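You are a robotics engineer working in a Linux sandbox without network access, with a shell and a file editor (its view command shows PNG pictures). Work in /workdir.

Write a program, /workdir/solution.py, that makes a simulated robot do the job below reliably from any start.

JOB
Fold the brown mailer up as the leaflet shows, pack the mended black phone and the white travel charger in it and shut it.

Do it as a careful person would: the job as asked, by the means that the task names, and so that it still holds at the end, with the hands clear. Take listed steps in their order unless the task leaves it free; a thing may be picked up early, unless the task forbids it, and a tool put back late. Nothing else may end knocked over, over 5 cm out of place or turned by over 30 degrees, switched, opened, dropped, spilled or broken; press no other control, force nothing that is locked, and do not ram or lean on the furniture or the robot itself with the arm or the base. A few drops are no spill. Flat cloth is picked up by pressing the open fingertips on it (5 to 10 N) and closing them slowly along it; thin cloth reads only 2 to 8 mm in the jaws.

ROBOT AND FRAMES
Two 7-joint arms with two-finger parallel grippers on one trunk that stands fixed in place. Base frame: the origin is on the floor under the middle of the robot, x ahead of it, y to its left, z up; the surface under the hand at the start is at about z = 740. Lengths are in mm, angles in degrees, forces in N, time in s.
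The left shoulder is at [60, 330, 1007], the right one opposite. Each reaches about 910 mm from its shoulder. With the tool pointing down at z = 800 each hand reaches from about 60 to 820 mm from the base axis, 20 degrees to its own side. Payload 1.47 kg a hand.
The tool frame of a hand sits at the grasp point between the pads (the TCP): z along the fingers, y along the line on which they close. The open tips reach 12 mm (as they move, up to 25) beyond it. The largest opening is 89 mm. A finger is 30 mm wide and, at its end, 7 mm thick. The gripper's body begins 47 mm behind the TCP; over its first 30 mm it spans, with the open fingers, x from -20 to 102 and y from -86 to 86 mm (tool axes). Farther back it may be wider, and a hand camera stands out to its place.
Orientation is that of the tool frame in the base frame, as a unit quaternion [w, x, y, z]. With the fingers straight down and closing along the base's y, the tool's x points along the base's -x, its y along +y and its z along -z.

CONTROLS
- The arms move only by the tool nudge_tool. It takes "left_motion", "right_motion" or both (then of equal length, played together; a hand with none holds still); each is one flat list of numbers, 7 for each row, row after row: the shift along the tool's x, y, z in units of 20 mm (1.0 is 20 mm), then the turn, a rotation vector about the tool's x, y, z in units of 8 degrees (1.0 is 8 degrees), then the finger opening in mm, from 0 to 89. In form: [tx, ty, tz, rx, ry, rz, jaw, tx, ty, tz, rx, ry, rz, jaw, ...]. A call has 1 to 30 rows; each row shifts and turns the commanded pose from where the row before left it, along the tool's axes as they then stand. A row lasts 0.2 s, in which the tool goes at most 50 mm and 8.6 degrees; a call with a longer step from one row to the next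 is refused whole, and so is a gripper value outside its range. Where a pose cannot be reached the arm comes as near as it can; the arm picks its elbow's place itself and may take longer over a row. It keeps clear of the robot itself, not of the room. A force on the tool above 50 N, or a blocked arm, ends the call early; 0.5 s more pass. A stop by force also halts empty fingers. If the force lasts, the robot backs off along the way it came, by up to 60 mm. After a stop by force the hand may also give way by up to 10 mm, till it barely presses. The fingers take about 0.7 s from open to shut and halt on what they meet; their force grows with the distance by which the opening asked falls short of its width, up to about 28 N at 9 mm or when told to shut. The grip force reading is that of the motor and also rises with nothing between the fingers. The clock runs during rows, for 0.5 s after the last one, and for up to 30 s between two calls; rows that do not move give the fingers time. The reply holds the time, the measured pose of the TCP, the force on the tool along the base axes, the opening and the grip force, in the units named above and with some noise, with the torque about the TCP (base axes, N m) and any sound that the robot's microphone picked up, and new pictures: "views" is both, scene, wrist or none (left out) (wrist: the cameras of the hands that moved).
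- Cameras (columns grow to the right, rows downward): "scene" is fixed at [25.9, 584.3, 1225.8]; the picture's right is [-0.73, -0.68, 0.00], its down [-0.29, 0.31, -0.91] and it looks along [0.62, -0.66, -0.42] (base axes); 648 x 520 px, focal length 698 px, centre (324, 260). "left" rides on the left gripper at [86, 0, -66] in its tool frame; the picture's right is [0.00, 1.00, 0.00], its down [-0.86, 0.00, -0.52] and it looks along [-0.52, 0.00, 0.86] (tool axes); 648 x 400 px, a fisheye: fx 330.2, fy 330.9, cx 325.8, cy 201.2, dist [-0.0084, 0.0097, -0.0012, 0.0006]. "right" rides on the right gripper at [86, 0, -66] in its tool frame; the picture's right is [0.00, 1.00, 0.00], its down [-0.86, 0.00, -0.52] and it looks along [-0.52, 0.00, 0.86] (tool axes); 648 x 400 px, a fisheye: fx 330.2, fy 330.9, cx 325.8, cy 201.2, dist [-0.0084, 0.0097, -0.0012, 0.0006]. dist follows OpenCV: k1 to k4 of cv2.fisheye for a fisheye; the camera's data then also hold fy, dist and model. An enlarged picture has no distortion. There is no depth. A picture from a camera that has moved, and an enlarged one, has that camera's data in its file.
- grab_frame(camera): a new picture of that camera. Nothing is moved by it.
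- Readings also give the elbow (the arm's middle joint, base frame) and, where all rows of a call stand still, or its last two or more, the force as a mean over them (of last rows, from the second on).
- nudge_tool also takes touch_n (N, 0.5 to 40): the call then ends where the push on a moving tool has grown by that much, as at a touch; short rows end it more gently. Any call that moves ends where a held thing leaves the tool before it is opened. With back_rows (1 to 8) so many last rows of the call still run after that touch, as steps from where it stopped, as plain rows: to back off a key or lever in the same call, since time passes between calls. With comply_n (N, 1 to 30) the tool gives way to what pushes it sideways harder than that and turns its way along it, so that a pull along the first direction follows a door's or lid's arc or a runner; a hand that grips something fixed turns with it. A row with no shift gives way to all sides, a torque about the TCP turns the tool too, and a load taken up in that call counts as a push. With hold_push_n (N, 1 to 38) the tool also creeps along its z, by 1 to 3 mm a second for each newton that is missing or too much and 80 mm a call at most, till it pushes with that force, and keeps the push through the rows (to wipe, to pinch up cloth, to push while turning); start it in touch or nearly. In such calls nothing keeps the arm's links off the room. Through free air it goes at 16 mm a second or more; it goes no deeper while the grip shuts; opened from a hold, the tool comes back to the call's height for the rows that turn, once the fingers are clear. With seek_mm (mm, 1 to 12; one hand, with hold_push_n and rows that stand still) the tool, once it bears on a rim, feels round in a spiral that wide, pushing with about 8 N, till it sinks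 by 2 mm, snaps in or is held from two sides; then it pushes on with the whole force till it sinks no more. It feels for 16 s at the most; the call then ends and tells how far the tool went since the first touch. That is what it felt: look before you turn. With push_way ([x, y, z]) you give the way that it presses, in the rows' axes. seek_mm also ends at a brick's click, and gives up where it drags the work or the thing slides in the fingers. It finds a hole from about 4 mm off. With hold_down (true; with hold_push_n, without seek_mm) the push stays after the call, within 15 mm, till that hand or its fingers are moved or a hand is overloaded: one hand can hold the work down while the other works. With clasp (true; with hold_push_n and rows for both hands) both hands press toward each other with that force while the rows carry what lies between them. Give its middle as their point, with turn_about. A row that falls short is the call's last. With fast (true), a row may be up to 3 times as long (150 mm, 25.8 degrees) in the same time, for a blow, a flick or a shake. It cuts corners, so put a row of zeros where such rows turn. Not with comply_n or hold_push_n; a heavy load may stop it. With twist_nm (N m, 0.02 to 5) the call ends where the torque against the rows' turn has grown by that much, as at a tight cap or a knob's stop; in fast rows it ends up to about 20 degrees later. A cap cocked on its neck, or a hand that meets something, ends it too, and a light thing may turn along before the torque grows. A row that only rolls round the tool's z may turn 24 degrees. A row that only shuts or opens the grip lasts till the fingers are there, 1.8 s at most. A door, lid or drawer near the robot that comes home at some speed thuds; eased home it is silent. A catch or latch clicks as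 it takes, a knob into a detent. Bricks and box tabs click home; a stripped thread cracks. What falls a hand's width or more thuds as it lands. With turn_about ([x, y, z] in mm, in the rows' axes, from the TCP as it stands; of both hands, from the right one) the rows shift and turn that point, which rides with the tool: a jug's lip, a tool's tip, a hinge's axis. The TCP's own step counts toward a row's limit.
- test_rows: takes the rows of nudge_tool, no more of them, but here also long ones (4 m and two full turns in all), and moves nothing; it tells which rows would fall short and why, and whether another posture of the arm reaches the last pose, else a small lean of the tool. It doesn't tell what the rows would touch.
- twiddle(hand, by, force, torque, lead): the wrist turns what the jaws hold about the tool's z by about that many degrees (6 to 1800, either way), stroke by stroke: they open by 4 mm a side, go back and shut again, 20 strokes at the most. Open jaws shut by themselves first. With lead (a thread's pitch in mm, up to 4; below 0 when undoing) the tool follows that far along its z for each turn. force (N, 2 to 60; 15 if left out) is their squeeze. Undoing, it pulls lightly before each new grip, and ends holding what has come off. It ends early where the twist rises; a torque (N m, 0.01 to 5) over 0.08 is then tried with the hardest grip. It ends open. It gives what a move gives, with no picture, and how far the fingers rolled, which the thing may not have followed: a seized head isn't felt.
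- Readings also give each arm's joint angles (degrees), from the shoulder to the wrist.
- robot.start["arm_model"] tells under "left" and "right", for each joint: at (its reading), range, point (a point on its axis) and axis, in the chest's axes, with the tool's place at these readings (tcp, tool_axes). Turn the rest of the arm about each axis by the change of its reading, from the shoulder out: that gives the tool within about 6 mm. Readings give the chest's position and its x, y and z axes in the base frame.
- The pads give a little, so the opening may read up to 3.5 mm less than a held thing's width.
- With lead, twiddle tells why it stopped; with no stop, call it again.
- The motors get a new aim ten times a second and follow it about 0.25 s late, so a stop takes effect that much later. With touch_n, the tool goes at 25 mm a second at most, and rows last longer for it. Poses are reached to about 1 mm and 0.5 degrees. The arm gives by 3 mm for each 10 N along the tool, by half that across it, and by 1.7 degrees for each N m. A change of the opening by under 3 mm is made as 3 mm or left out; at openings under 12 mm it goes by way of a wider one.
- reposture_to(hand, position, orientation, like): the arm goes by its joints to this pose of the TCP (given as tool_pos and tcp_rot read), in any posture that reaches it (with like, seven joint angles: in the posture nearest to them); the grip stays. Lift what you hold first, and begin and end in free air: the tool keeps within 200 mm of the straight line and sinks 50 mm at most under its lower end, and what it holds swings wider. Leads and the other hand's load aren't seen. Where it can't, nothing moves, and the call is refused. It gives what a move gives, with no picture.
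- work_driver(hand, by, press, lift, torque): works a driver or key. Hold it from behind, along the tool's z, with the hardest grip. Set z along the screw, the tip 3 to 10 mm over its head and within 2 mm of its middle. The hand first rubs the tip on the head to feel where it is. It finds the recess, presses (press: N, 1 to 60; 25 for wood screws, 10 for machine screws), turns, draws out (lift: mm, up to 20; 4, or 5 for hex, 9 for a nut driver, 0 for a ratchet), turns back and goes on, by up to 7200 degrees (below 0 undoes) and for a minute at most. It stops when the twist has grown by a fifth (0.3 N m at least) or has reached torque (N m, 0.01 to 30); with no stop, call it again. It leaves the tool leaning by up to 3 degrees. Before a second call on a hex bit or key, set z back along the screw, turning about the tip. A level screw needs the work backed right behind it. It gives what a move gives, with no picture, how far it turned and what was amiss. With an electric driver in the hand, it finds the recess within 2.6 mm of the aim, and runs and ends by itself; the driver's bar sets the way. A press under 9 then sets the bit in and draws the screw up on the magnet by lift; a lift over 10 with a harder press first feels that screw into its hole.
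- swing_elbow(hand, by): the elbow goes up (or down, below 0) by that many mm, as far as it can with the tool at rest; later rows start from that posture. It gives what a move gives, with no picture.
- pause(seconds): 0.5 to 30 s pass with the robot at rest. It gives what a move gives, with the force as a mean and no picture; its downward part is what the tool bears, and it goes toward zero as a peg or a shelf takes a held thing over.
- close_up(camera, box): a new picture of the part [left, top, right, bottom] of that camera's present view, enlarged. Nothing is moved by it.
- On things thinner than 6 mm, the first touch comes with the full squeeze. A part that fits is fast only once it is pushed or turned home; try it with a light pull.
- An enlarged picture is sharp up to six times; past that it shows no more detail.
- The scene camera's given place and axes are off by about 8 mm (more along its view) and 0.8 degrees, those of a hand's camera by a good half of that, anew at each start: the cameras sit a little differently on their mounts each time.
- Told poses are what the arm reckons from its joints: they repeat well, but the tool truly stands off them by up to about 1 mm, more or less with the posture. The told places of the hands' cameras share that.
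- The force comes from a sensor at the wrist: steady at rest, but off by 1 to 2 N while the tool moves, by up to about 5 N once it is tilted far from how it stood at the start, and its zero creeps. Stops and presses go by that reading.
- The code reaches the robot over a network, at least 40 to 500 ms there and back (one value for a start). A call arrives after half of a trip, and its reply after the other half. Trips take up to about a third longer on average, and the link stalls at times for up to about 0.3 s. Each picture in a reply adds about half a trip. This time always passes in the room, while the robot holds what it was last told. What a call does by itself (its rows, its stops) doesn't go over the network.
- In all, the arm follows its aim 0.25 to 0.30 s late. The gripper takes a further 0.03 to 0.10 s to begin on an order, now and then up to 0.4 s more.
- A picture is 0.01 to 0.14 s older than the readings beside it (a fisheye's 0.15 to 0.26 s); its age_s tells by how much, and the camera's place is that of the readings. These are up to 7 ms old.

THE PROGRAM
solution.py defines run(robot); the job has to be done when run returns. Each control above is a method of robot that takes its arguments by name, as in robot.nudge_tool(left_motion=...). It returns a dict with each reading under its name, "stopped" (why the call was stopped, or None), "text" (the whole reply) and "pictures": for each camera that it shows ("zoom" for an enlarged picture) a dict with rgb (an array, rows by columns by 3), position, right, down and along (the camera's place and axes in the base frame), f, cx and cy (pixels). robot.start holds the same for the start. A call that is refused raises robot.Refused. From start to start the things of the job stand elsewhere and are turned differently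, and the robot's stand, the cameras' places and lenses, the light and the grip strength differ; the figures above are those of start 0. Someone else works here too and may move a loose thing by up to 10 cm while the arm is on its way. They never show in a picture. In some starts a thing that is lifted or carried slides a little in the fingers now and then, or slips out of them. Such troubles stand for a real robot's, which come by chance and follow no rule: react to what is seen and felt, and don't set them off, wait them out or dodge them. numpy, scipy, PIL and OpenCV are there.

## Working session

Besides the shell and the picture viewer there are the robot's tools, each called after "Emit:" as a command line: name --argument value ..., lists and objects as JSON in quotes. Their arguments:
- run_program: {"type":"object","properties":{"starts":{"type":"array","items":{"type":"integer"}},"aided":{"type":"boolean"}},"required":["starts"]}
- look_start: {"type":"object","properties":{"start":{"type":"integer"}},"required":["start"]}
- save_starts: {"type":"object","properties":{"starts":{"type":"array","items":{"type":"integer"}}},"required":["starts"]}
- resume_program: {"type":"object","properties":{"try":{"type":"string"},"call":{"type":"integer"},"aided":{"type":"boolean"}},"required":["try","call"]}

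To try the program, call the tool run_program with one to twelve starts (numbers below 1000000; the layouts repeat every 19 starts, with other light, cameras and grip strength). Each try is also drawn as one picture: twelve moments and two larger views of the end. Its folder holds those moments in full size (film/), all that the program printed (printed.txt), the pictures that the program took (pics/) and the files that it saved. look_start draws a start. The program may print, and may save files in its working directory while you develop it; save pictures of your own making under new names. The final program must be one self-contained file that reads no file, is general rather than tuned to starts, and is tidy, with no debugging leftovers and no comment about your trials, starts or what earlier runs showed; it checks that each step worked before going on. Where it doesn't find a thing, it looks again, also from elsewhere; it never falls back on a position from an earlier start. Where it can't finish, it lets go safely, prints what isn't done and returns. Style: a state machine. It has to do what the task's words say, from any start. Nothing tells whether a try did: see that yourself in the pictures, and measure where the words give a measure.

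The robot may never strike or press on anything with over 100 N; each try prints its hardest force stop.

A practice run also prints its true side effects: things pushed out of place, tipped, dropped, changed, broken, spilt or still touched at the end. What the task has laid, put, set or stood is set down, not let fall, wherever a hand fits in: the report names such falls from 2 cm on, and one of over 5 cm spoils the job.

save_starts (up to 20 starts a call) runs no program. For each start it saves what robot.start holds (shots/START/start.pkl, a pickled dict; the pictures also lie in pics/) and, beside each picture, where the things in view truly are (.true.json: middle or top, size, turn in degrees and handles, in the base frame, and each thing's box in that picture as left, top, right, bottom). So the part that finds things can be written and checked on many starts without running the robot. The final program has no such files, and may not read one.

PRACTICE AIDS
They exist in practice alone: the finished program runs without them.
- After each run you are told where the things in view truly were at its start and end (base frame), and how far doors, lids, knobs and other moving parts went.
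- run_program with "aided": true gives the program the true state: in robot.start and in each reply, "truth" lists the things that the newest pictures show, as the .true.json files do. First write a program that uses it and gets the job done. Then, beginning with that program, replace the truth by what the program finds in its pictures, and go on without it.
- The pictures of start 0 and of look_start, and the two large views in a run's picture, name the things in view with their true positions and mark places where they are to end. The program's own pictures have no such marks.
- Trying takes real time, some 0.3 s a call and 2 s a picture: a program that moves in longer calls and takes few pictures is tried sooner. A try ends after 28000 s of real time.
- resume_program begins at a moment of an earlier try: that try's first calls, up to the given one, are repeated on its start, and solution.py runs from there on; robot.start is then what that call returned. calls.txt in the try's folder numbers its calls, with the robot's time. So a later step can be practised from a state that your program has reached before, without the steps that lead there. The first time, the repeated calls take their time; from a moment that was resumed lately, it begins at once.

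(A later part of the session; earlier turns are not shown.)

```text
truly, at the start (base frame, mm): brown mailer middle [436.0, -89.0, 741.0], turned -78.0 degrees; mended black phone middle [642.0, -356.0, 748.0], turned 71.0 degrees; brown mailer inside top [440.0, -88.0, 743.0], turned -78.0 degrees; white travel charger middle [559.0, 211.0, 751.0], turned -123.0 degrees; brown mailer right wall top middle [469.0, -238.0, 741.0], turned to -0.0 degrees (shut 90.0, open 0.0); brown mailer right inner wall middle [476.0, -270.0, 741.0], turned to -0.0 degrees (shut 90.0, open 0.0); brown mailer right outer wall middle [462.0, -205.0, 741.0], turned to -0.0 degrees (shut 90.0, open 0.0); brown mailer right back ear middle [538.0, -177.0, 741.0], turned to 0.0 degrees (shut 90.0, open 0.0); brown mailer right front ear middle [381.0, -211.0, 741.0], turned to -0.0 degrees (shut 90.0, open 0.0); brown mailer right lid wing middle [616.0, -151.0, 741.0], turned to 0.0 degrees (shut 90.0, open 0.0); brown mailer left inner wall middle [396.0, 92.0, 741.0], turned to -0.0 degrees (shut 90.0, open 0.0); brown mailer back wall middle [516.0, -71.0, 741.0], turned to -0.0 degrees (shut 90.0, open 0.0); brown mailer left wall top middle [403.0, 60.0, 741.0], turned to -0.0 degrees (shut 90.0, open 0.0); brown mailer front wall middle [356.0, -107.0, 741.0], turned to -0.0 degrees (shut 90.0, open 0.0); brown mailer left back ear middle [492.0, 33.0, 741.0], turned to 0.0 degrees (shut 90.0, open 0.0); brown mailer left outer wall middle [411.0, 27.0, 741.0], turned to -0.0 degrees (shut 90.0, open 0.0)
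truly, at the end (base frame, mm): brown mailer right wall top middle [479.0, 116.0, 803.0], turned to 87.7 degrees (shut 90.0, open 0.0); brown mailer left wall top middle [474.0, -54.0, 803.0], turned to 89.4 degrees (shut 90.0, open 0.0); brown mailer right lid wing middle [477.0, 108.0, 778.0], turned to 89.4 degrees (shut 90.0, open 0.0); brown mailer left lid wing middle [473.0, -46.0, 779.0], turned to 90.0 degrees (shut 90.0, open 0.0); brown mailer right outer wall middle [479.0, 120.0, 772.0], turned to 89.5 degrees (shut 90.0, open 0.0); brown mailer right inner wall middle [478.0, 112.0, 773.0], turned to 91.6 degrees (shut 90.0, open 0.0); brown mailer left outer wall middle [474.0, -57.0, 772.0], turned to 89.5 degrees (shut 90.0, open 0.0); brown mailer left inner wall middle [474.0, -50.0, 773.0], turned to 89.9 degrees (shut 90.0, open 0.0); brown mailer lid middle [476.0, 31.0, 801.0], turned to 90.7 degrees (shut 90.0, open 0.0); brown mailer tuck flap middle [525.0, 30.0, 772.0], turned to 88.9 degrees (shut 90.0, open 0.0); brown mailer front wall middle [528.0, 30.0, 772.0], turned to 89.2 degrees (shut 90.0, open 0.0); brown mailer back wall middle [425.0, 33.0, 772.0], turned to 91.2 degrees (shut 90.0, open 0.0)
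truly, parts that move: brown mailer right wall top turns from 90 (shut) to 0 (open) degrees: -0 at the start, -0 to 98.4 on the way, 87.7 at the end; brown mailer right inner wall turns from 90 (shut) to 0 (open) degrees: -0 at the start, -0 to 108.2 on the way, 91.6 at the end; brown mailer right outer wall turns from 90 (shut) to 0 (open) degrees: -0 at the start, -0 to 90.4 on the way, 89.5 at the end; brown mailer right back ear turns from 90 (shut) to 0 (open) degrees: 0 at the start, -53.8 to 151.6 on the way, 89.5 at the end; brown mailer right front ear turns from 90 (shut) to 0 (open) degrees: -0 at the start, -6.8 to 152.7 on the way, 89.4 at the end; brown mailer right lid wing turns from 90 (shut) to 0 (open) degrees: 0 at the start, 0 to 157.1 on the way, 89.4 at the end; brown mailer left inner wall turns from 90 (shut) to 0 (open) degrees: -0 at the start, -0 to 109.1 on the way, 89.9 at the end; brown mailer back wall turns from 90 (shut) to 0 (open) degrees: -0 at the start, -0 to 153.6 on the way, 91.2 at the end
   edge 348 [435.9 -88.6] 282 [array([ 639., -354.]), array([552., 216.])]
0 survey: 
23 clear_area: L2q21
48 turn_blank: L3q19
85 raise_tuck: slid0.3 | L4q22 tuck=29
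115 back_wall: L5q17 back=91 lid=-13 tuck=24 lbe=-29 rbe=-30
161 front_wall: slid-5.0 | L6q18 front=80 lfe=-2 rfe=-3
231 place_box: L7q18 | L8q20
268 right_ears: L9q17 rbe=89 rfe=90
313 left_ears: L10q17 | L11q20 | L12q17 lbe=87 lfe=87
   >> heard: click
383 left_wall: slid-1.8 | L13q14 lw=90
   >> heard: click
439 right_wall: L14q14 | L15q16 | slid-1.2 | L16q14 rw=90
518 pack_phone: L17q16 | L19q15 | L20q15
568 pack_charger: L22q16 | L23q15
606 right_wing: L24q15 | L25q15 rw=89
637 tuck_flap: L26q15 tuck=88
662 left_wing: L27q12 | L28q11 | L29q13 lw=90
706 shut_lid: L30q13 | L31q10 lid=92 tuck=86
The mailer is folded, packed and shut.
```

```bash
cd /workdir/dev; ls; cat mk.sh; wc -l core.py sight.py track.py steps.py; cat steps.py
```

```text
aid.py
clr.py
core.py
dbg.py
geo.py
kin.py
load.py
mk.sh
mkres.py
mock.py
old
sight.py
steps.py
sub.py
track.py
xlib.py
#!/bin/bash
# mk.sh final | mk.sh dev [extra.py]
cd /workdir/dev
if [ "$1" = final ]; then cat core.py sight.py track.py steps.py > /workdir/solution.py; else cat core.py sight.py track.py steps.py dbg.py aid.py $2 > /workdir/solution.py; fi
python3 -m py_compile /workdir/solution.py
  319 core.py
  238 sight.py
  142 track.py
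  690 steps.py
 1389 total


# The job

FOUND, SURE = 0.042, 0.06  # how well the edges agree if the mailer is found, and if no wider search is needed
LID = -12.0  # the lid's angle while its flaps are creased
FLOORS = {"phone": 3, "charger": 19}  # the height on which each thing lies in the mailer
# Creasing a side wall's ridge: where the shut fingers are across the mailer, and their height.
RIDGE = ((160, 60), (115, 80), (93, 84), (82, 83), (73, 79), (67, 72), (64, 66))
# Rolling its lining in: the same for the inner finger, then the lean and the opening.
ROLLING = ((175, 80, 45, 55), (110, 88, 45, 55), (65, 88, 45, 55), (52, 84, 42, 54), (46, 68, 25, 49), (48, 46, 12, 43),
           (58, 28, 0, 33), (60, 12, 0, 31))
# Creasing a flap of the lid: the front finger ahead of the lid and beyond the hinge, and the opening.
CREASE = ((-22, 66, 46), (-22, 42, 46), (20, 36, 48), (34, 18, 52), (38, -4, 52), (35, -18, 42), (26, -29, 30),
          (15, -34, 18), (38, 10, 52), (38, 70, 52))
# Shutting: the lid's angle, how far the hand lags behind it, how deep the rear finger is down the lid, the opening.
SHUTTING = np.array([(-40, 0, 19, 36), (5, 0, 19, 36), (20, 0, 19, 36), (30, 8, 24, 36), (40, 15, 28, 36),
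                     (48, 20, 30, 36), (55, 25, 32, 36), (68, 36, 34, 36), (73, 57, 33, 36), (79, 79, 32, 42),
                     (88, 96, 32, 42)])
# The same for setting the fingers astride the lid, and how far the rear one stays off it.
ASTRIDE = np.array([(0, 0, 6, 50, 12), (50, 45, 35, 60, 3), (70, 56, 33, 46, 3), (88, 96, 32, 46, 3)])


def on_arc(angle, r, off=0.0, u=0.0):
    """The point r from a flap's hinge with the flap at this angle, `off` beneath its middle plane."""
    return vec(u, r * cosd(angle) + off * sind(angle), 1.5 + r * sind(angle) - off * cosd(angle))


def pad(F, at, tilt, jaw=40):
    """An open hand outside a flap, leaning outwards, with the edge of its outer pad at `at`."""
    return F.pose(at, lean(tilt, Y), X, jaw, side=Y, by=jaw / 2)


def on_lid(angle, u, s, d=0.0):
    """The point s along the lid and d under it, with the lid this far shut."""
    return vec(u, 51.5, 62.5) + rot(X, angle) @ vec(0, -d, s)


def between(a, b, steps):
    """Frames on the way from a to b."""
    return [Frame(a.o + (b.o - a.o) * k, a.yaw + (b.yaw - a.yaw) * k) for k in np.arange(1, steps + 1) / steps]


class Job:
    """What is known of the scene, and one method for each state of the work."""

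    def __init__(self, robot):
        self.robot, self.H = robot, Hands(robot)
        self.sight = Sight()
        self.plan = Plan((150, -750), (950, 750), 3)
        self.box = Frame((500, 0, TABLE), 0)
        self.angle, self.hoped, self.feared = dict.fromkeys(PANELS, 0.0), {}, {}
        self.things, self.packed = dict.fromkeys(THINGS), set()
        self.holder = self.holds = self.edge = self.bare = None

    def next_state(self):
        """The first piece of work that the mailer, as last seen, still needs."""
        if self.edge is None:
            return "survey"
        a = self.angle

        def short_of(least, *flaps):
            return min(a[flap] for flap in flaps) < least

        def astray(goal):
            return np.linalg.norm(self.box.o - goal.o) > 25 or abs(wrap(self.box.yaw - goal.yaw)) > 8

        flat, open_front, open_lid = a["back"] < 30, a["front"] < 45, a["lid"] < 15
        needs = {
            "clear_area": short_of(82, "left wall", "right wall") and any(map(self.in_the_way, THINGS)),
            "drag_blank": flat and astray(self.swing_frame(0)) and astray(self.drag_frame()) and not self.forks_fit(),
            "turn_blank": flat and astray(self.swing_frame(0)),
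            "raise_tuck": flat and short_of(14, "tuck"),
            "back_wall": open_front and short_of(66, "back"),
            "front_wall": short_of(70, "front"),
            "place_box": open_lid and astray(self.box_frame()),
            "right_ears": a["right wall"] < 45 and short_of(72, "right back ear", "right front ear"),
            "left_ears": a["left wall"] < 45 and short_of(72, "left back ear", "left front ear"),
            "left_wall": short_of(82, "left wall") or short_of(60, "left lining"),
            "right_wall": short_of(82, "right wall") or short_of(60, "right lining"),
            "pack_phone": "phone" not in self.packed,
            "pack_charger": "charger" not in self.packed,
            "right_wing": open_lid and a["left wing"] < 45 and short_of(78, "right wing"),
            "tuck_flap": open_lid and a["left wing"] < 45 and short_of(78, "tuck"),
            "left_wing": open_lid and short_of(78, "left wing"),
            "shut_lid": short_of(85, "lid") or short_of(70, "tuck"),
        }
        return next((state for state, needed in needs.items() if needed), "done")

    # Looking and getting about

    def move(self, **goals):
        standing = max(self.angle["back"], self.hoped.get("back", 0)) > 30
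        self.H.travel(goals, TABLE + (245 if standing else 130), self.box.o[1])

    def perch(self, h, cam=X, out=150):
        """The pose from which a hand looks at the mailer."""
        at = vec(min(self.box.o[0] + 60 * cam[0], 600), self.box.o[1] + out * SIGN[h], TABLE + 250)
        return Pose(at, tool_axes(-Z, cam), 14)

    def picture(self, h):
        return View(self.robot.grab_frame(camera=h)["pictures"][h], h, self.H.read(h), self.H.read(OTHER[h]))

    def look(self, *hands):
        """Finds the mailer and its flaps' angles, whether or not the last step did what was hoped."""
        views = [self.picture(h) for h in hands]
        match = Match(self.sight, views)
        beliefs = [{**self.angle, **self.hoped}] + [{**self.angle, **self.feared}] * bool(self.hoped)
        doubtful = list(self.hoped)
        box, angle, agreement = match.fit(self.box, beliefs, doubtful, False)
        if agreement < SURE and len(views) > 1:
            flat = beliefs[0]["back"] < 30
            start = self.sight.search_flat(views) if flat else self.box
            wider = match.fit(start, beliefs, doubtful, not flat)
            if wider[2] > agreement:
                box, angle, agreement = wider
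        if agreement < FOUND:
            raise Trouble("the mailer cannot be made out")
        # A hand that holds the mailer tells its place better than the cameras do.
        if not self.holder or np.linalg.norm(box.o - self.box.o) > 5 or abs(box.yaw - self.box.yaw) > 2.5:
            self.box = box
        if self.holds == "lid":
            angle["lid"] = LID
        self.angle, self.hoped, self.feared = angle, {}, {}
        if len(views) > 1:
            self.watch_things(views)

    def watch_things(self, views):
        """Notes which things have come into the mailer, and where the others lie."""
        for name, floor in FLOORS.items():
            if name not in self.packed and min(self.angle["left wall"], self.angle["right wall"]) > 45:
                plan = Plan(self.box.o[:2] - 120, self.box.o[:2] + 120, 2)
                inside = (np.abs(self.box.local(plan.at(0))[..., :2]) < (60, 35)).all(-1)
                if self.sight.thing(views, name, plan, inside, floor):
                    self.packed.add(name)
            if name not in self.packed and self.things[name]:
                last = self.things[name][0].o[:2]
                seen = self.sight.thing(views, name, Plan(last - 180, last + 180, 3), least=0.65)
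                self.things[name] = seen or self.things[name]

    def stand_back(self):
        """Lets go of the mailer and looks at it with both hands, from a second side if need be."""
        self.let_go()
        self.move(left=self.perch("left"), right=self.perch("right"))
        try:
            self.look(*HANDS)
        except Trouble:
            self.move(left=self.perch("left", Y, 125), right=self.perch("right", -Y, 125))
            self.look(*HANDS)

    def check_with(self, h):
        self.move(**{h: self.perch(h)})
        self.look(h)

    def pinch_pose(self, B, h, v, z, jaw):
        return B.mirrored(SIGN[h]).pose((0, v - 51.5, z), lean(12, X), X).opened(jaw)

    def pinch(self, h, out=150):
        """Has a hand hold the mailer down by its front wall, while the other waits this far out."""
        H, other = self.H, OTHER[h]
        self.let_go()
        self.move(**{other: self.perch(other, out=out), h: self.perch(h, SIGN[h] * Y)})
        self.look(*HANDS)
        z, clear_of_tuck = 36 if self.packed else 28, -70 if self.angle["tuck"] > 50 else -8
        way = [self.pinch_pose(self.box, h, *at, 44) for at in ((clear_of_tuck, 80), (-8, 80), (-8, z), (0, z))]
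        self.move(**{h: way[0]})
        self.holder, self.holds = h, "wall"
        H.go(h, *way[1:], step=20)
        if not 0.8 < H.grip(h, 0) < 6:
            raise Trouble("the fingers missed the front wall")
        self.angle["front"] = 90
        H.touch(h, -6 * Z, step=1, newtons=4)

    def hold_wall(self, h):
        if (self.holder, self.holds) != (h, "wall"):
            self.pinch(h)
            self.look(OTHER[h])

    def hold_lid(self):
        """Has the left hand hold the lid from the side, leaning a little back."""
        if self.holds == "lid":
            return
        if self.holder:
            self.stand_back()
        L = rot(X, LID)
        clamp = self.box.pose(on_lid(LID, 63, 58), L @ lean(75, X), -L @ Z).opened(70)
        self.move(left=clamp.shifted(-90 * clamp.R[:, 2]))
        self.holder, self.holds = "left", "lid"
        self.H.go("left", clamp, step=20)
        if not 0.8 < self.H.grip("left", 0) < 6:
            raise Trouble("the fingers missed the lid")
        self.angle["lid"] = LID
        self.look("right")

    def let_go(self):
        H, h, holds = self.H, self.holder, self.holds
        self.holder = self.holds = None
        if h:
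            H.grip(h, 44)
            at, ahead = H.aim[h], self.box.way(-Y)
            if holds == "lid":
                H.go(h, at.shifted(-90 * at.R[:, 2]))
            else:
                H.go(h, *[at.shifted(v * ahead + z * Z) for v, z in ((6, 0), (6, 56), (60, 60))], step=25)

    def come_clear(self):
        """Sets down what a hand carries, and takes the hands off whatever they touch."""
        H, carrier = self.H, self.H.laden
        H.laden = None
        for h in HANDS:
            H.sync(h)
        if carrier and H.width(carrier) > 10:
            H.touch(carrier, (TABLE - H.aim[carrier].tip[2]) * Z, step=4)
            H.grip(carrier, H.width(carrier) + 8)
        for h in HANDS:
            if h != self.holder and H.aim[h].tip[2] < TABLE + 200:
                with suppress(Trouble):
                    H.lift({h: -30 * H.aim[h].R[:, 2] + 5 * Z})
        self.let_go()

    def recover(self):
        self.come_clear()
        if self.edge is not None:
            self.stand_back()

    def land(self, h, pose, newtons, **options):
        """Sets the fingertips down at the pose and presses."""
        H = self.H
        H.go(h, pose.shifted(7 * Z))
        if not H.touch(h, -16 * Z, step=2.5, newtons=max(3, newtons / 3)):
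            raise Trouble("the fingers met nothing")
        if newtons > 8:
            H.shift(h, -0.2 * newtons * Z, step=1.5)
        H.push(h, -Z, newtons, [H.aim[h]] * (3 if newtons < 8 else 6), **options)

    def prise(self, h, F, length, u, least, angle):
        """Takes a flat flap up by friction on its edge, so that it stays a little raised; returns its hinge as felt."""
        H = self.H
        for newtons in (least, least + 1.5, least + 3):
            H.go(h, pad(F, (u, length + 7, 7), 9))
            free = H.force(h)
            self.land(h, pad(F, (u, length + 7, 0), 9), 3)
            ahead = 7.0
            for _ in range(10):
                H.shift(h, F.way(-ahead * Y), step=2)
                _, back, up = (H.force(h) - free) @ F.M
                missing = newtons - back + 0.3 * max(up, 0)
                if missing < 1.5:
                    break
                ahead = min(3.0, missing / 2)
            origin = H.aim[h].shifted(-F.way(on_arc(0, length)))
            arc = [origin.shifted(F.way(on_arc(a, length - a / 30))) for a in np.arange(3, angle + 3, 3)]
            H.play({h: arc[:8]})
            held = (H.force(h) - free) @ F.way(unit(on_arc(22, 1e3))) > 0.35 * newtons
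            if held:
                H.play({h: arc[8:]})
            H.lift({h: F.way((0, 40, 8))})
            if held:
                slid = F.local(origin.tip)[1] - F.local(pad(F, (u, 0, 0), 9).tip)[1] + 4 + newtons / 3
                return Frame(F.world(slid * Y), F.yaw, F.mirror)
        raise Trouble("the flap's edge slips off the finger")

    # The flat blank

    def survey(self):
        """Finds the blank, the things and the table's front edge, and learns how the cameras sit."""
        views = [self.picture(h) for h in HANDS]
        for cams in ((Y, -Y), (X, X)):
            self.H.travel({h: self.perch(h, cam) for h, cam in zip(HANDS, cams)}, TABLE + 245, self.box.o[1])
            views += [self.picture(h) for h in HANDS]
        self.box, count = self.sight.calibrate(views, self.sight.search_flat(views))
        if count < 400:
            self.box = Frame(np.clip(self.box.o, (420, -120, 0), (560, 120, TABLE)), 0)
            raise Trouble("the blank cannot be made out")
        self.bare = self.sight.bare(views, self.plan)
        fronts = self.plan.xy[self.bare.argmax(0), 0, 0][self.bare.any(0) & (np.abs(self.plan.xy[0, :, 1] + 100) < 350)]
        self.edge = max(fronts, key=lambda x: (np.abs(fronts - x) < 4).sum())
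        top = ndimage.binary_fill_holes(self.bare)
        self.things = {name: self.sight.thing(views, name, self.plan, top) for name in THINGS}

    def swing_frame(self, yaw, u=103):
        """Where the blank should lie at this yaw, for both wings to be on the table and in reach."""
        near = u * abs(cosd(yaw)) + (163 if sind(yaw) > 0 else 77) * sind(yaw)
        x = max(np.clip(480, self.edge + 112, self.edge + 175), self.edge + 9 + near)
        aside = 22 + max(0, x - 480) * (2 if cosd(yaw) < 0 else 0.4)
        return Frame(vec(x, -aside * cosd(yaw), TABLE) - rot(Z, yaw) @ (42 * Y), yaw)

    def drag_frame(self):
        return self.swing_frame(self.box.yaw, 135)

    def swing_path(self):
        yaw = wrap(self.box.yaw)
        start = Frame(self.box.o, yaw)
        path = [self.swing_frame(a) for a in np.linspace(yaw, 0, int(abs(yaw) / 3) + 2)]
        return between(start, path[0], int(np.linalg.norm(path[0].o - start.o) / 10) + 1) + path[1:]

    def box_frame(self):
< truncated lines 325-385 >
...p = self.grasp_pose(h, T, width, 7, width + 30)
        if H.go(h, grasp.shifted(-6 * Z), step=5, touch_n=5):
            raise Trouble(f"the fingers met the {name} from above")
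        H.go(h, grasp)
        if abs(H.grip(h, 0) - width) > 5:
            H.grip(h, width + 30)
            raise Trouble(f"the fingers missed the {name}")
        H.laden = h

    def room(self, name):
        """How clear of the work area the thing would be with its middle at each cell."""
        (T, width), length = self.things[name], THINGS[name][0] + 20
        clear = self.plan.distance(self.work_area())
        body = np.array([(u, v, 0) for u in np.linspace(-length, length, 5) / 2 for v in (-width / 2, width / 2)])
        offsets = self.plan.index(T.o) - self.plan.index(T.world(body))
        return np.min([np.roll(clear, offset, (0, 1)) for offset in offsets], 0)

    def in_the_way(self, name):
        return not self.things[name] or self.room(name)[tuple(self.plan.index(self.things[name][0].o))] < 6

    def clear_area(self):
        """Moves a thing that is in the way to the nearest free place."""
        H, name = self.H, next(filter(self.in_the_way, THINGS))
        self.let_go()
        h = self.hover(name)
        T, width = self.things[name]
        if self.in_the_way(name):
            away = np.linalg.norm(self.plan.xy - T.o[:2], axis=-1)
            free = self.plan.distance(~ndimage.binary_fill_holes(self.bare))
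            lacking = (20 - self.room(name), (115 - free) / 4, 30 - spare_reach(h, self.plan.at(TABLE + 25)),
                       self.plan.xy[..., 0] - self.edge - 370)
            cost = away + 20 * np.maximum(lacking, 0).sum(0)
            shift = vec(*self.plan.xy[np.unravel_index(cost.argmin(), cost.shape)] - T.o[:2], 0)
            self.take(h, name)
            H.go(h, H.aim[h].shifted(12 * Z), H.aim[h].shifted(12 * Z + shift), step=20)
            H.touch(h, -20 * Z)
            H.laden = None
            H.grip(h, width + 25)
            H.lift({h: 80 * Z})
            self.things[name] = Frame(T.o + shift, T.yaw), width
        self.stand_back()

    def fork(self, F, h, u, z, side):
        """An open hand astride a wing of the lid."""
        return F.pose((side * SIGN[h] * (u + 15), 162.3, z), -Z, -side * SIGN[h] * X, 72)

    def forks_fit(self):
        B = self.box
        side = 1 if sind(B.yaw) > 0 else -1
        poses = {h: self.fork(B, h, 120, 0, side) for h in HANDS}
        pads = [p.p + p.R @ (15, y, 0) for p in poses.values() for y in (-43, 43)]
        return min(spare_reach(h, p.p) for h, p in poses.items()) > 0 and min(p[0] for p in pads) > self.edge + 5

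    def drag_blank(self):
        """Draws the blank nearer under a fingertip, which slides on it for part of the way."""
        H, B = self.H, self.box
        h = "left" if B.o[1] > 0 else "right"
        shift = self.drag_frame().o - B.o
        shift *= min(1.5, 100 / np.linalg.norm(shift))
        spot = Pose(B.world((0, 30, 3 + tip_reach(0))) - 0.2 * shift, tool_axes(-Z, X), 0)
        self.move(**{h: spot.shifted(30 * Z), OTHER[h]: self.perch(OTHER[h], out=330)})
        self.land(h, spot, 6)
        H.push(h, -Z, 6, H.path(h, [H.aim[h].shifted(shift)], step=5))
        H.lift({h: 30 * Z})
        self.stand_back()

    def turn_blank(self):
        H, B = self.H, self.box
        side = 1 if sind(B.yaw) > 0 else -1
        H.travel({h: self.fork(B, h, 120, 9, side) for h in HANDS}, TABLE + 120, B.world((0, 160, 0))[1])
        z = {}
        for h in HANDS:
            H.touch(h, -16 * Z)
            z[h] = min(0, B.local(H.aim[h].tip)[2]) - 1.2
        H.go_both({h: [self.fork(B, h, u, z[h], side) for u in (120, 103)] for h in HANDS}, step=8)
        path = self.swing_path()
        H.play({h: [self.fork(F, h, 103, z[h], side) for F in path] for h in HANDS})
        H.go_both({h: [self.fork(path[-1], h, 108, height, side) for height in (10, 40)] for h in HANDS})
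        self.box = path[-1]
        self.stand_back()

    # Back and front walls

    def raise_tuck(self):
        H, B = self.H, self.box
        tuck = Frame(B.world((0, 212, 0)), B.yaw)
        H.travel({"left": pad(tuck, (0, 64, 40), 9), "right": B.pose((0, 150, 40), lean(35, -Y), X)},
                 TABLE + 100, B.world((0, 120, 0))[1])
        self.land("right", B.pose((0, 150, 5), lean(35, -Y), X), 18, hold_down=True)
        self.hoped = {"tuck": 27}
        self.prise("left", tuck, 56, 0, least=8, angle=60)
        H.lift({"right": 30 * Z})
        self.look("left")

    def back_wall(self):
        H, B = self.H, self.box
        H.travel({"left": B.pose((0, 310, 50), lean(9, Y), X), "right": B.pose((0, -28, 50), lean(35, -Y), X)},
                 TABLE + (50 if self.angle["back"] < 10 else 245), B.world((0, 120, 0))[1])
        H.go_both({"left": [B.pose((0, 290, 30), lean(38, Y), X)], "right": [B.pose((0, -28, 40), lean(55, -Y), X)]})
        self.land("right", B.pose((0, -28, 9), lean(55, -Y), X), 20, hold_down=True)
        F = Frame(B.world((0, 51.5, 0)), B.yaw)

        def at(a, r, tilt, off=5):
            return F.pose(on_arc(a, r, off), lean(tilt, Y), X)

        H.go("left", at(2, 235, 38, 2), at(2, 207, 38, 2), step=12)
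        self.hoped = {"back": 90, "lid": LID, "tuck": 22, "left back ear": -28, "right back ear": -28}
        H.go("left", *[at(a, np.interp(a, (0, 50), (207, 190)), 38) for a in range(8, 105, 8)], step=25)
        H.go("left", at(100, 48, 35), step=20)
        arc = [at(a, 48, np.interp(a, (100, 140), (35, 15)), 3) for a in range(85, 166, 10)]
        H.go("left", *arc[2:], step=10)
        H.wait(10)
        H.go("left", *arc[::-1], F.pose((0, 80, 70), lean(35, Y), X), step=15)
        H.lift({"right": 40 * Z + B.way(-40 * Y)})
        self.stand_back()

    def front_wall(self):
        H, B = self.H, self.box
        F = Frame(B.world((0, -51.5, 0)), B.yaw + 180, -1)
        hold = B.pose((-20, 19, 10), lean(28, -X), -X)
        self.move(right=pad(F, (-25, 110, 60), 9), left=hold.shifted(B.way((0, -35, 95))))
        H.go("left", hold.shifted(85 * Z))
        self.land("left", hold, 22, hold_down=True)
        self.angle["back"], self.hoped = 80, {"front": 86, "left front ear": -10, "right front ear": -10}
        if self.angle["front"] < 12:
            F = self.prise("right", F, 61, -26, least=11, angle=48)

        def at(a, r, tilt):
            return pad(F, on_arc(a, r, 1.5, 35), tilt)

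        H.go("right", at(6, 75, 30), at(6, 55, 30), step=12)
        arc = [at(a, np.interp(a, (6, 70), (55, 48)), np.interp(a, (80, 140), (30, 20))) for a in range(12, 163, 10)]
        H.go("right", *arc[:-3], step=10)
        H.go("right", *arc[-3:], step=4, touch_n=12)
        H.wait(10)
        H.go("right", *arc[-3:6:-1], arc[6].shifted(60 * Z), step=15)
        H.lift({"left": 240 * Z})
        self.stand_back()

    def place_box(self):
        """Slides the mailer by its front wall to where it is finished."""
        H, goal = self.H, self.box_frame()
        self.pinch("left", out=260)
        B, z = Frame(self.box.o, goal.yaw - wrap(goal.yaw - self.box.yaw)), 36 if self.packed else 28
        frames = between(B, goal, int(abs(goal.yaw - B.yaw) / 5) + 10)
        H.play({"left": [self.pinch_pose(F, "left", 0, z, 0) for F in frames]})
        self.box = goal
        H.touch("left", -6 * Z, step=1, newtons=4)
        self.check_with("right")

    # Ears and side walls

    def ears(self, h):
        self.hold_wall(OTHER[h])
        H, S = self.H, self.box.mirrored(SIGN[h])

        def at(u, v, z=17):
            return S.pose((u, v, z), lean(55, X), -Y)

        def behind(u, v):
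            return S.pose((u, v, 42), lean(60, (1, 0.3, 0)), -Y)

        self.move(**{h: at(180, -100, 80)})
        self.angle["back"], self.hoped = 89, {h + " back ear": 88, h + " front ear": 88}
        for w, far in ((-1, 94), (1, 108)):
            sweep = [at(u, v * w) for u, v in ((118, far), (122, 55), (113, 32), (98, 15), (80, 12), (57, 20))]
            H.go(h, at(175, far * w, 40), sweep[0], step=30)
            H.go(h, *sweep[1:], step=10)
            H.wait(3)
            H.go(h, sweep[4], at(100, 30 * w), at(175, 30 * w, 40), step=14)
        H.go(h, behind(175, 95), behind(70, 95), step=30)
        H.go(h, behind(70, 66), step=8)
        H.wait(3)
        H.go(h, behind(70, 90), behind(175, 95), at(185, 0, 60), step=30)
        self.check_with(h)

    def side_wall(self, h):
        """Stands a side wall up, creases its ridge so that this bends before the lining, and rolls the lining in."""
        self.hold_wall(OTHER[h])
        H, S = self.H, self.box.mirrored(SIGN[h])
        top, F = (Frame(S.world((u, 0, 0)), S.yaw - 90 * SIGN[h], SIGN[h]) for u in (153, 88.3))

        def at(v, z, tilt=30):
            return pad(F, (0, v, z), tilt)

        def inner(u, z, tilt, jaw):
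            return S.pose((u, 0, z), lean(tilt, X), -Y, jaw, side=-X, by=jaw / 2)

        flaps = [f"{h} {flap}" for flap in ("wall", "ridge", "lining")]
        wall, ridge, lining = (self.angle[flap] for flap in flaps)
        self.move(**{h: pad(top, (25, 70, 40), 9) if wall < 25 else inner(215, 110, 35, 0)})
        self.angle.update({"back": 90, "front": 90, h + " back ear": 89, h + " front ear": 89})
        self.hoped = dict.fromkeys(flaps, 90)
        if wall + ridge + lining < 12:
            self.prise(h, top, 62, 25, least=7, angle=50)
        if wall < 25:
            H.go(h, at(150, 6), at(120, 6), step=12)
            H.go(h, *[at(*on_arc(a, np.interp(a, (5, 60), (120, 108)), 1.5)[1:]) for a in range(10, 111, 10)], step=20)
            H.go(h, at(0, 110), at(60, 128), at(140, 128), inner(215, 125, 35, 0), step=20)
        if ridge + lining < 65:
            H.go(h, *[inner(u, z, 35, 0) for u, z in ((215, 55), *RIDGE, *RIDGE[::-1])], step=12)
        H.go(h, inner(*ROLLING[0]))
        H.go(h, *[inner(*row) for row in ROLLING], step=10)
        H.go(h, *[inner(u, 11, 0, 88 - u) for u in (64, 68, 72, 76, 80, 84, 84, 84)])
        H.grip(h, 24)
        H.lift({h: 66 * Z})
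        H.go(h, S.pose((84, 0, 75), -Z, -Y, 0), S.pose((84, 0, 70), -Z, -Y, 0))
        H.touch(h, -16 * Z, step=2, newtons=12)
        H.lift({h: 40 * Z + S.way(30 * X - 20 * Y)})
        self.check_with(h)

    def right_ears(self):
        self.ears("right")

    def left_ears(self):
        self.ears("left")

    def right_wall(self):
        self.side_wall("right")

    def left_wall(self):
        self.side_wall("left")

    # Packing

    def pack(self, name):
        H, floor = self.H, FLOORS[name]
        if self.holder:
            self.stand_back()
        h = self.hover(name)
        self.take(h, name)
        width, S = self.things[name][1], self.box.mirrored(SIGN[h])

        def over(u, v, z, tilt=0):
            return S.pose((u, v, z), lean(tilt, -Y), X, width).opened(0)

        beside = over(260, -15, 20)
        H.go(h, H.aim[h].shifted(13 * Z), beside, over(200, -15, 20), over(190, -15, 88), step=25)
        self.look(OTHER[h])
        S = self.box.mirrored(SIGN[h])
        H.go_both({OTHER[h]: [self.perch(OTHER[h], out=250)], h: [over(190, -15, 88)]})
        H.go(h, over(0, -15, 88), over(0, -3, 75, 6), over(0, -3, floor + 35, 6), step=20)
        H.touch(h, -34 * Z, newtons=3)
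        H.laden = None
        H.grip(h, H.width(h) + 7)
        jaw = H.aim[h].jaw
        H.go(h, over(0, -3, 75, 6).opened(jaw), over(0, -25, 110).opened(jaw), over(150, -40, 130).opened(jaw), step=15)
        self.stand_back()

    def pack_phone(self):
        self.pack("phone")

    def pack_charger(self):
        self.pack("charger")

    # The lid

    def crease(self, h, flap, F, hinge, outward, along, cam):
        """Folds a flap of the standing lid forwards with one finger, and squeezes it against the lid."""
        H, lid = self.H, self.angle["lid"]
        L = rot(X, lid)
        poses = [F.pose(on_lid(lid, *hinge) + L @ (outward * out - Y * (ahead - jaw / 2)), L @ along, L @ cam, jaw)
                 for ahead, out, jaw in CREASE]
        self.move(**{h: poses[0]})
        self.hoped = {flap: 89}
        H.go(h, *poses[1:8], step=10)
        H.wait(3)
        H.go(h, poses[6], poses[5], *poses[8:], step=14)
        self.check_with(h)

    def right_wing(self):
        self.hold_lid()
        self.crease("right", "right wing", self.box.mirrored(-1), (77, 46), X, lean(75, X), -Z)

    def tuck_flap(self):
        self.hold_lid()
        self.crease("right", "tuck", self.box, (10, 99.5), Z, -Z, -X)

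    def left_wing(self):
        self.hold_wall("right")
        self.crease("left", "left wing", self.box, (77, 46), X, lean(75, X), -Z)

    def shut_lid(self):
        """Takes the lid's top between open fingers: one draws it down, the other steers the tuck flap in."""
        if self.holder:
            self.stand_back()
        H, B, lid = self.H, self.box, self.angle["lid"]

        def astride(angle, lag, r, jaw, off=0):
            tilt = rot(X, angle - lag)
            return B.pose(on_lid(angle, 0, 99.5 - r, -1.5 - off), tilt @ -Z, -X, jaw, side=tilt @ Y, by=jaw / 2)

        near, first = (astride(lid, *[np.interp(lid, rows[:, 0], column) for column in rows.T[1:]])
                       for rows in (ASTRIDE, SHUTTING))
        if lid > 25:
            # A lid that is already half shut gives too little, and the mailer would slide away backwards.
            backstop = B.pose((0, 66.5, 25), lean(55, X + Y), Y - X)
            self.move(left=backstop.shifted(B.way(25 * (X + Y))))
            H.go("left", backstop, step=8)
        else:
            self.move(left=self.perch("left", out=250))
        self.move(right=near.shifted(-46 * near.R[:, 2]))
        self.hoped, self.feared = {"lid": 91, "tuck": 89}, {"lid": 51, "tuck": 180}
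        H.go("right", near, step=12)
        H.go("right", first, step=6, spin=4)
        H.go("right", first, *[astride(*row) for row in SHUTTING if row[0] > lid + 3], step=6, spin=4)
        H.touch("right", -12 * Z, newtons=10)
        H.push("right", -Z, 8, [H.aim["right"]] * 25)
        H.shift("right", 8 * Z, step=0.7)
        H.lift({"left": B.way(25 * (X + Y)), "right": 60 * Z})
        self.stand_back()


def run(robot):
    job, tries, state = Job(robot), Counter(), "survey"
    while state != "done" and tries[state] < 5:
        tries[state] += 1
        try:
            getattr(job, state)()
            tries["recover"] = 0
            # Work that seems to need doing twice is first looked at with both hands free.
            state = "recover" if job.next_state() == state and job.holder else job.next_state()
        except Trouble as trouble:
            print(f"{state}: {trouble}")
            state = "recover"
    if state == "done":
        print("The mailer is folded, packed and shut.")
        return
    try:
        job.come_clear()
    except Trouble as trouble:
        print(f"letting go: {trouble}")
    print(f"Not done: {job.next_state().replace('_', ' ')}, and the steps after it.")
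```

```bash
cd /workdir/dev; cat core.py
```

```text
"""Folds a mailer up from its flat blank, packs a phone and a charger in it and shuts it.

The work is a state machine. Each state does one fold or move and then looks at the mailer with the hands' cameras;
the next state is the first piece of work that the mailer, as seen, still needs. Lengths are in mm, angles in degrees.
"""
import re
from collections import Counter
from contextlib import suppress

import cv2
import numpy as np
from scipy import ndimage
from scipy.optimize import least_squares
from scipy.spatial import cKDTree
from scipy.spatial.transform import Rotation

X, Y, Z = np.eye(3)
TABLE = 740.0
HANDS = ("left", "right")
SIGN = {"left": 1, "right": -1}
OTHER = {"left": "right", "right": "left"}
SHOULDER = {"left": (60, 330, 1007), "right": (60, -330, 1007)}


class Trouble(Exception):
    """A step did not work."""


# Geometry and motion

def vec(*a):
    return np.array(a, float)


def unit(v):
    v = np.asarray(v, float)
    return v / np.linalg.norm(v)


def sind(a):
    return np.sin(np.radians(a))


def cosd(a):
    return np.cos(np.radians(a))


def wrap(a):
    return (a + 180.0) % 360.0 - 180.0


def rot(axis, deg):
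    return Rotation.from_rotvec(unit(axis) * np.radians(deg)).as_matrix()


def rotvec(R):
    return Rotation.from_matrix(R).as_rotvec()


def turn(v):
    return Rotation.from_rotvec(v).as_matrix()


def tool_axes(along, cam):
    """Tool orientation with the fingers along `along` and the camera towards `cam`."""
    z = unit(along)
    x = unit(cam - z * (cam @ z))
    return np.column_stack([x, np.cross(z, x), z])


def lean(deg, toward):
    """Direction of the fingers of a downward hand whose wrist leans towards `toward`."""
    return -(sind(deg) * unit(toward) + cosd(deg) * Z)


def tip_reach(jaw):
    """How far the fingertips stand beyond the TCP at this opening."""
    return np.sqrt(55.0 ** 2 - (jaw / 2 - 9.0) ** 2) - 29.9


def spare_reach(h, p, along=-Z):
    """How much farther an arm could stretch with its TCP at p and its fingers along this way."""
    wrist = p - 247 * along - SHOULDER[h]
    axial = wrist @ along
    return 642 - np.hypot(np.sqrt((wrist ** 2).sum(-1) - axial ** 2) - 76, axial)


def within_reach(h, pose):
    """The pose, drawn towards the shoulder as far as need be."""
    return pose.shifted(min(0, spare_reach(h, pose.p, pose.R[:, 2])) * unit((pose.p - SHOULDER[h]) * (1, 1, 0)))


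class Pose:
    """A hand's TCP, orientation and opening."""

    def __init__(self, p, R, jaw):
        self.p, self.R, self.jaw = np.array(p, float), R, float(jaw)

    @property
    def tip(self):
        return self.p + self.R[:, 2] * tip_reach(self.jaw)

    def shifted(self, d):
        return Pose(self.p + d, self.R, self.jaw)

    def opened(self, jaw):
        return Pose(self.p, self.R, jaw)


class Frame:
    """The mailer's floor: u across, v from the front wall to the lid, z up from the table."""

    def __init__(self, o, yaw, mirror=1):
        self.o, self.yaw, self.mirror = np.array(o, float), yaw, mirror
        self.M = rot(Z, yaw) @ np.diag([mirror, 1.0, 1.0])

    def mirrored(self, mirror):
        return Frame(self.o, self.yaw, mirror)

    def world(self, p):
        return self.o + np.asarray(p, float) @ self.M.T

    def local(self, p):
        return (np.asarray(p, float) - self.o) @ self.M

    def way(self, d):
        return self.M @ np.asarray(d, float)

    def pose(self, at, along, cam, jaw=0, side=None, by=0.0):
        """Pose with the fingertips' middle at `at`, or the point `by` mm towards `side` of it."""
        R = tool_axes(self.way(along), self.way(cam))
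        p = self.world(at) - R[:, 2] * tip_reach(jaw)
        if side is not None:
            s = self.way(side)
            p = p - by * unit(s - R[:, 2] * (s @ R[:, 2]))
        return Pose(p, R, jaw)


class Arm:
    """An arm's kinematics, used to find the posture with the elbow on top, clear of walls."""

    def __init__(self, start, h):
        model, chest = start["arm_model"][h], np.array(start["chest position"])
        self.at, self.axis = np.array(model["at"]), [unit(a) for a in model["axis"]]
        self.point, self.tcp = np.array(model["point"]) + chest, np.array(model["tcp"]) + chest
        self.R = Rotation.from_matrix(np.array(model["tool_axes"]).T).as_matrix()

    def forward(self, q):
        R, t, points, axes = np.eye(3), np.zeros(3), [], []
        for angle, point, axis in zip(q - self.at, self.point, self.axis):
            points.append(R @ point + t)
            axes.append(R @ axis)
            R = R @ rot(axis, angle)
            t = points[-1] - R @ point
        return R @ self.tcp + t, R @ self.R, np.array(points), np.array(axes)

    def posture(self, pose):
        reach = pose.p - 250 * pose.R[:, 2] - self.point[0]
        q = vec(self.axis[0][2] * np.degrees(np.arctan2(reach[1], reach[0])), 20, 0, 110, 0, 50, 0)
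        free = [0, 1, 3, 4, 5, 6]
        for i in range(60):
            p, R, points, axes = self.forward(q)
            if i == 0:
                q[6] = np.degrees(np.arctan2(pose.R[:, 0] @ np.cross(axes[6], R[:, 0]), pose.R[:, 0] @ R[:, 0]))
                continue
            error = np.r_[(pose.p - p) / 300, rotvec(pose.R @ R.T)]
            J = np.vstack([np.cross(axes, p - points).T / 300, axes.T])[:, free]
            dq = J.T @ np.linalg.solve(J @ J.T + 1e-3 * np.eye(6), error)
            q[free] += np.degrees(dq) * min(1, 0.3 / max(np.abs(dq).max(), 1e-9))
        return np.clip(wrap(q), -174, 174)


class Hands:
    """Turns paths of poses into rows and keeps track of both hands."""

    def __init__(self, robot):
        self.robot = robot
        self.reply = robot.start
        self.laden = None
        self.arms = {h: Arm(robot.start, h) for h in HANDS}
        self.aim = {h: self.read(h) for h in HANDS}
        for a in self.aim.values():
            a.jaw = min(89.0, round(a.jaw))

    def call(self, control, **arguments):
        try:
            self.reply = getattr(self.robot, control)(**arguments)
        except self.robot.Refused as refusal:
            raise Trouble(str(refusal)) from None

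    def read(self, h):
        w, x, y, z = self.reply[h + "_tcp_rot"]
        return Pose(self.reply[h + "_tool_pos"], Rotation.from_quat([x, y, z, w]).as_matrix(),
                    self.reply[h + "_width"])

    def force(self, h):
        return np.array(self.reply.get(h + "_mean force") or self.reply[h + "_force"], float)

    def width(self, h):
        return self.reply[h + "_width"]

    def sync(self, h):
        self.aim[h] = self.read(h).opened(self.aim[h].jaw)

    def rows(self, h, path):
        at, out = self.aim[h], []
        for to in path:
            out += [*(at.R.T @ (to.p - at.p) / 20), *(np.degrees(rotvec(at.R.T @ to.R)) / 8), to.jaw]
            at = to
        return [round(float(v), 5) for v in out]

    def play(self, paths, **options):
        """Runs the paths, one pose a row; returns True if a touch ended them."""
        n = max(len(p) for p in paths.values())
        paths = {h: list(p) + [p[-1]] * (n - len(p)) for h, p in paths.items()}
        for i in range(0, n, 30):
            part = {h: p[i:i + 30] for h, p in paths.items()}
            extra = {k: v for k, v in options.items() if k != "views" or i + 30 >= n}
            self.call("nudge_tool", **{h + "_motion": self.rows(h, p) for h, p in part.items()}, **extra)
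            stopped, text = self.reply["stopped"], self.reply["text"]
            short = "out of reach" in text
            for h, p in part.items():
                self.aim[h] = p[-1]
                if stopped or short or "hold_push_n" in options:
                    self.sync(h)
            if stopped and "left the tool" in stopped and not self.laden:
                done = i + int(re.search(r"row (\d+)", text).group(1)) - 1
                return self.go_both({h: p[min(done, n - 1):] for h, p in paths.items()}, **options)
            if short or (stopped and "as much as was asked" not in stopped):
                raise Trouble(stopped or "a pose is out of reach")
            if stopped:
                return True
        return False

    def path(self, h, goals, step=40.0, spin=8.0, start=None):
        """Rows through the goals: the fingertips go straight, and the wrist turns the way its joint allows."""
        at, out = start or self.aim[h], []
        for to in goals:
            (t0, a0), (t1, a1) = self.split(h, at.R), self.split(h, to.R)
            if np.linalg.norm(rotvec(at.R.T @ to.R)) < 0.6:
                a1 = a0 + wrap(a1 - a0)
            angle = np.hypot(np.degrees(np.linalg.norm(t1 - t0)), a1 - a0)
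            n = int(max(1, np.ceil(np.linalg.norm(to.p - at.p) / step), np.ceil(1.1 * angle / spin)))
            p0, p1 = at.p + at.R[:, 2] * 20, to.p + to.R[:, 2] * 20
            for k in np.arange(1, n + 1) / n:
                R = turn(t0 + (t1 - t0) * k) @ rot(Z, a0 + (a1 - a0) * k) @ np.diag([1.0, -1.0, -1.0])
                out.append(Pose(p0 + (p1 - p0) * k - R[:, 2] * 20, R, to.jaw))
            at = to
        return out

    @staticmethod
    def split(h, R):
        """An orientation as a lean and a heading of the camera; the heading never passes the own shoulder."""
        axis = np.cross(-Z, R[:, 2])
        size = np.linalg.norm(axis)
        tilt = axis / max(size, 1e-9) * np.arctan2(size, -R[2, 2])
        x = turn(-tilt) @ R[:, 0]
        return tilt, wrap(np.degrees(np.arctan2(x[1], x[0])) + 40 * SIGN[h]) - 40 * SIGN[h]

    def go(self, h, *goals, step=40.0, spin=8.0, **options):
        return self.play({h: self.path(h, goals, step, spin)}, **options)

    def go_both(self, goals, step=40.0, spin=8.0, **options):
        """Both hands go through their goals, leg by leg in step."""
        paths = {h: [] for h in goals}
        for leg in zip(*goals.values()):
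            parts = {h: self.path(h, [to], step, spin, paths[h][-1] if paths[h] else None) for h, to in zip(goals, leg)}
            n = max(len(p) for p in parts.values())
            for h, p in parts.items():
                paths[h] += p + [p[-1]] * (n - len(p))
        return self.play(paths, **options)

    def reposture(self, h, to):
        """Goes by the joints to a pose in free air, and ends with the elbow on top."""
        x, y, z, w = Rotation.from_matrix(to.R).as_quat()
        self.call("reposture_to", hand=h, position=to.p.round(2).tolist(), orientation=[w, x, y, z],
                  like=self.arms[h].posture(to).round(1).tolist())
        self.sync(h)
        if self.reply["stopped"]:
            raise Trouble(self.reply["stopped"])

    def travel(self, goals, height, middle):
        """Takes hands over `height` to their goals; each turns its wrist on its own side of y = middle."""
        def raised(h, pose):
            return within_reach(h, pose.shifted(Z * max(0, height - pose.tip[2])))

        def aside(h, pose):
            return pose.shifted(Y * SIGN[h] * max(0, 150 - SIGN[h] * (pose.p[1] - middle)))

        turning = [h for h, to in goals.items() if np.linalg.norm(rotvec(self.aim[h].R.T @ to.R)) > 0.4]
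        if turning:
            self.go_both({h: [raised(h, self.aim[h]), aside(h, raised(h, self.aim[h]))] for h in goals}, step=46)
            for h in turning:
                self.reposture(h, aside(h, raised(h, goals[h])))
        self.go_both({h: [raised(h, self.aim[h]), raised(h, to), to] for h, to in goals.items()}, step=46)

    def shift(self, h, d, **options):
        return self.go(h, self.aim[h].shifted(np.asarray(d, float)), **options)

    def grip(self, h, jaw):
        self.play({h: [self.aim[h].opened(jaw)]})
        return self.width(h)

    def touch(self, h, d, step=2.0, newtons=3.0):
        """Moves by d at most; True if the hand met something on the way."""
        return self.shift(h, d, step=step, touch_n=newtons)

    def push(self, h, way, newtons, path, **options):
        way = [round(float(c), 4) for c in self.aim[h].R.T @ unit(way)]
        self.play({h: path}, hold_push_n=newtons, push_way=way, **options)

    def lift(self, ways):
        """Takes hands straight off what they touch."""
        self.go_both({h: [within_reach(h, self.aim[h].shifted(d))] for h, d in ways.items()})
        for h in ways:
            self.sync(h)

    def wait(self, seconds):
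        self.call("pause", seconds=seconds)
```

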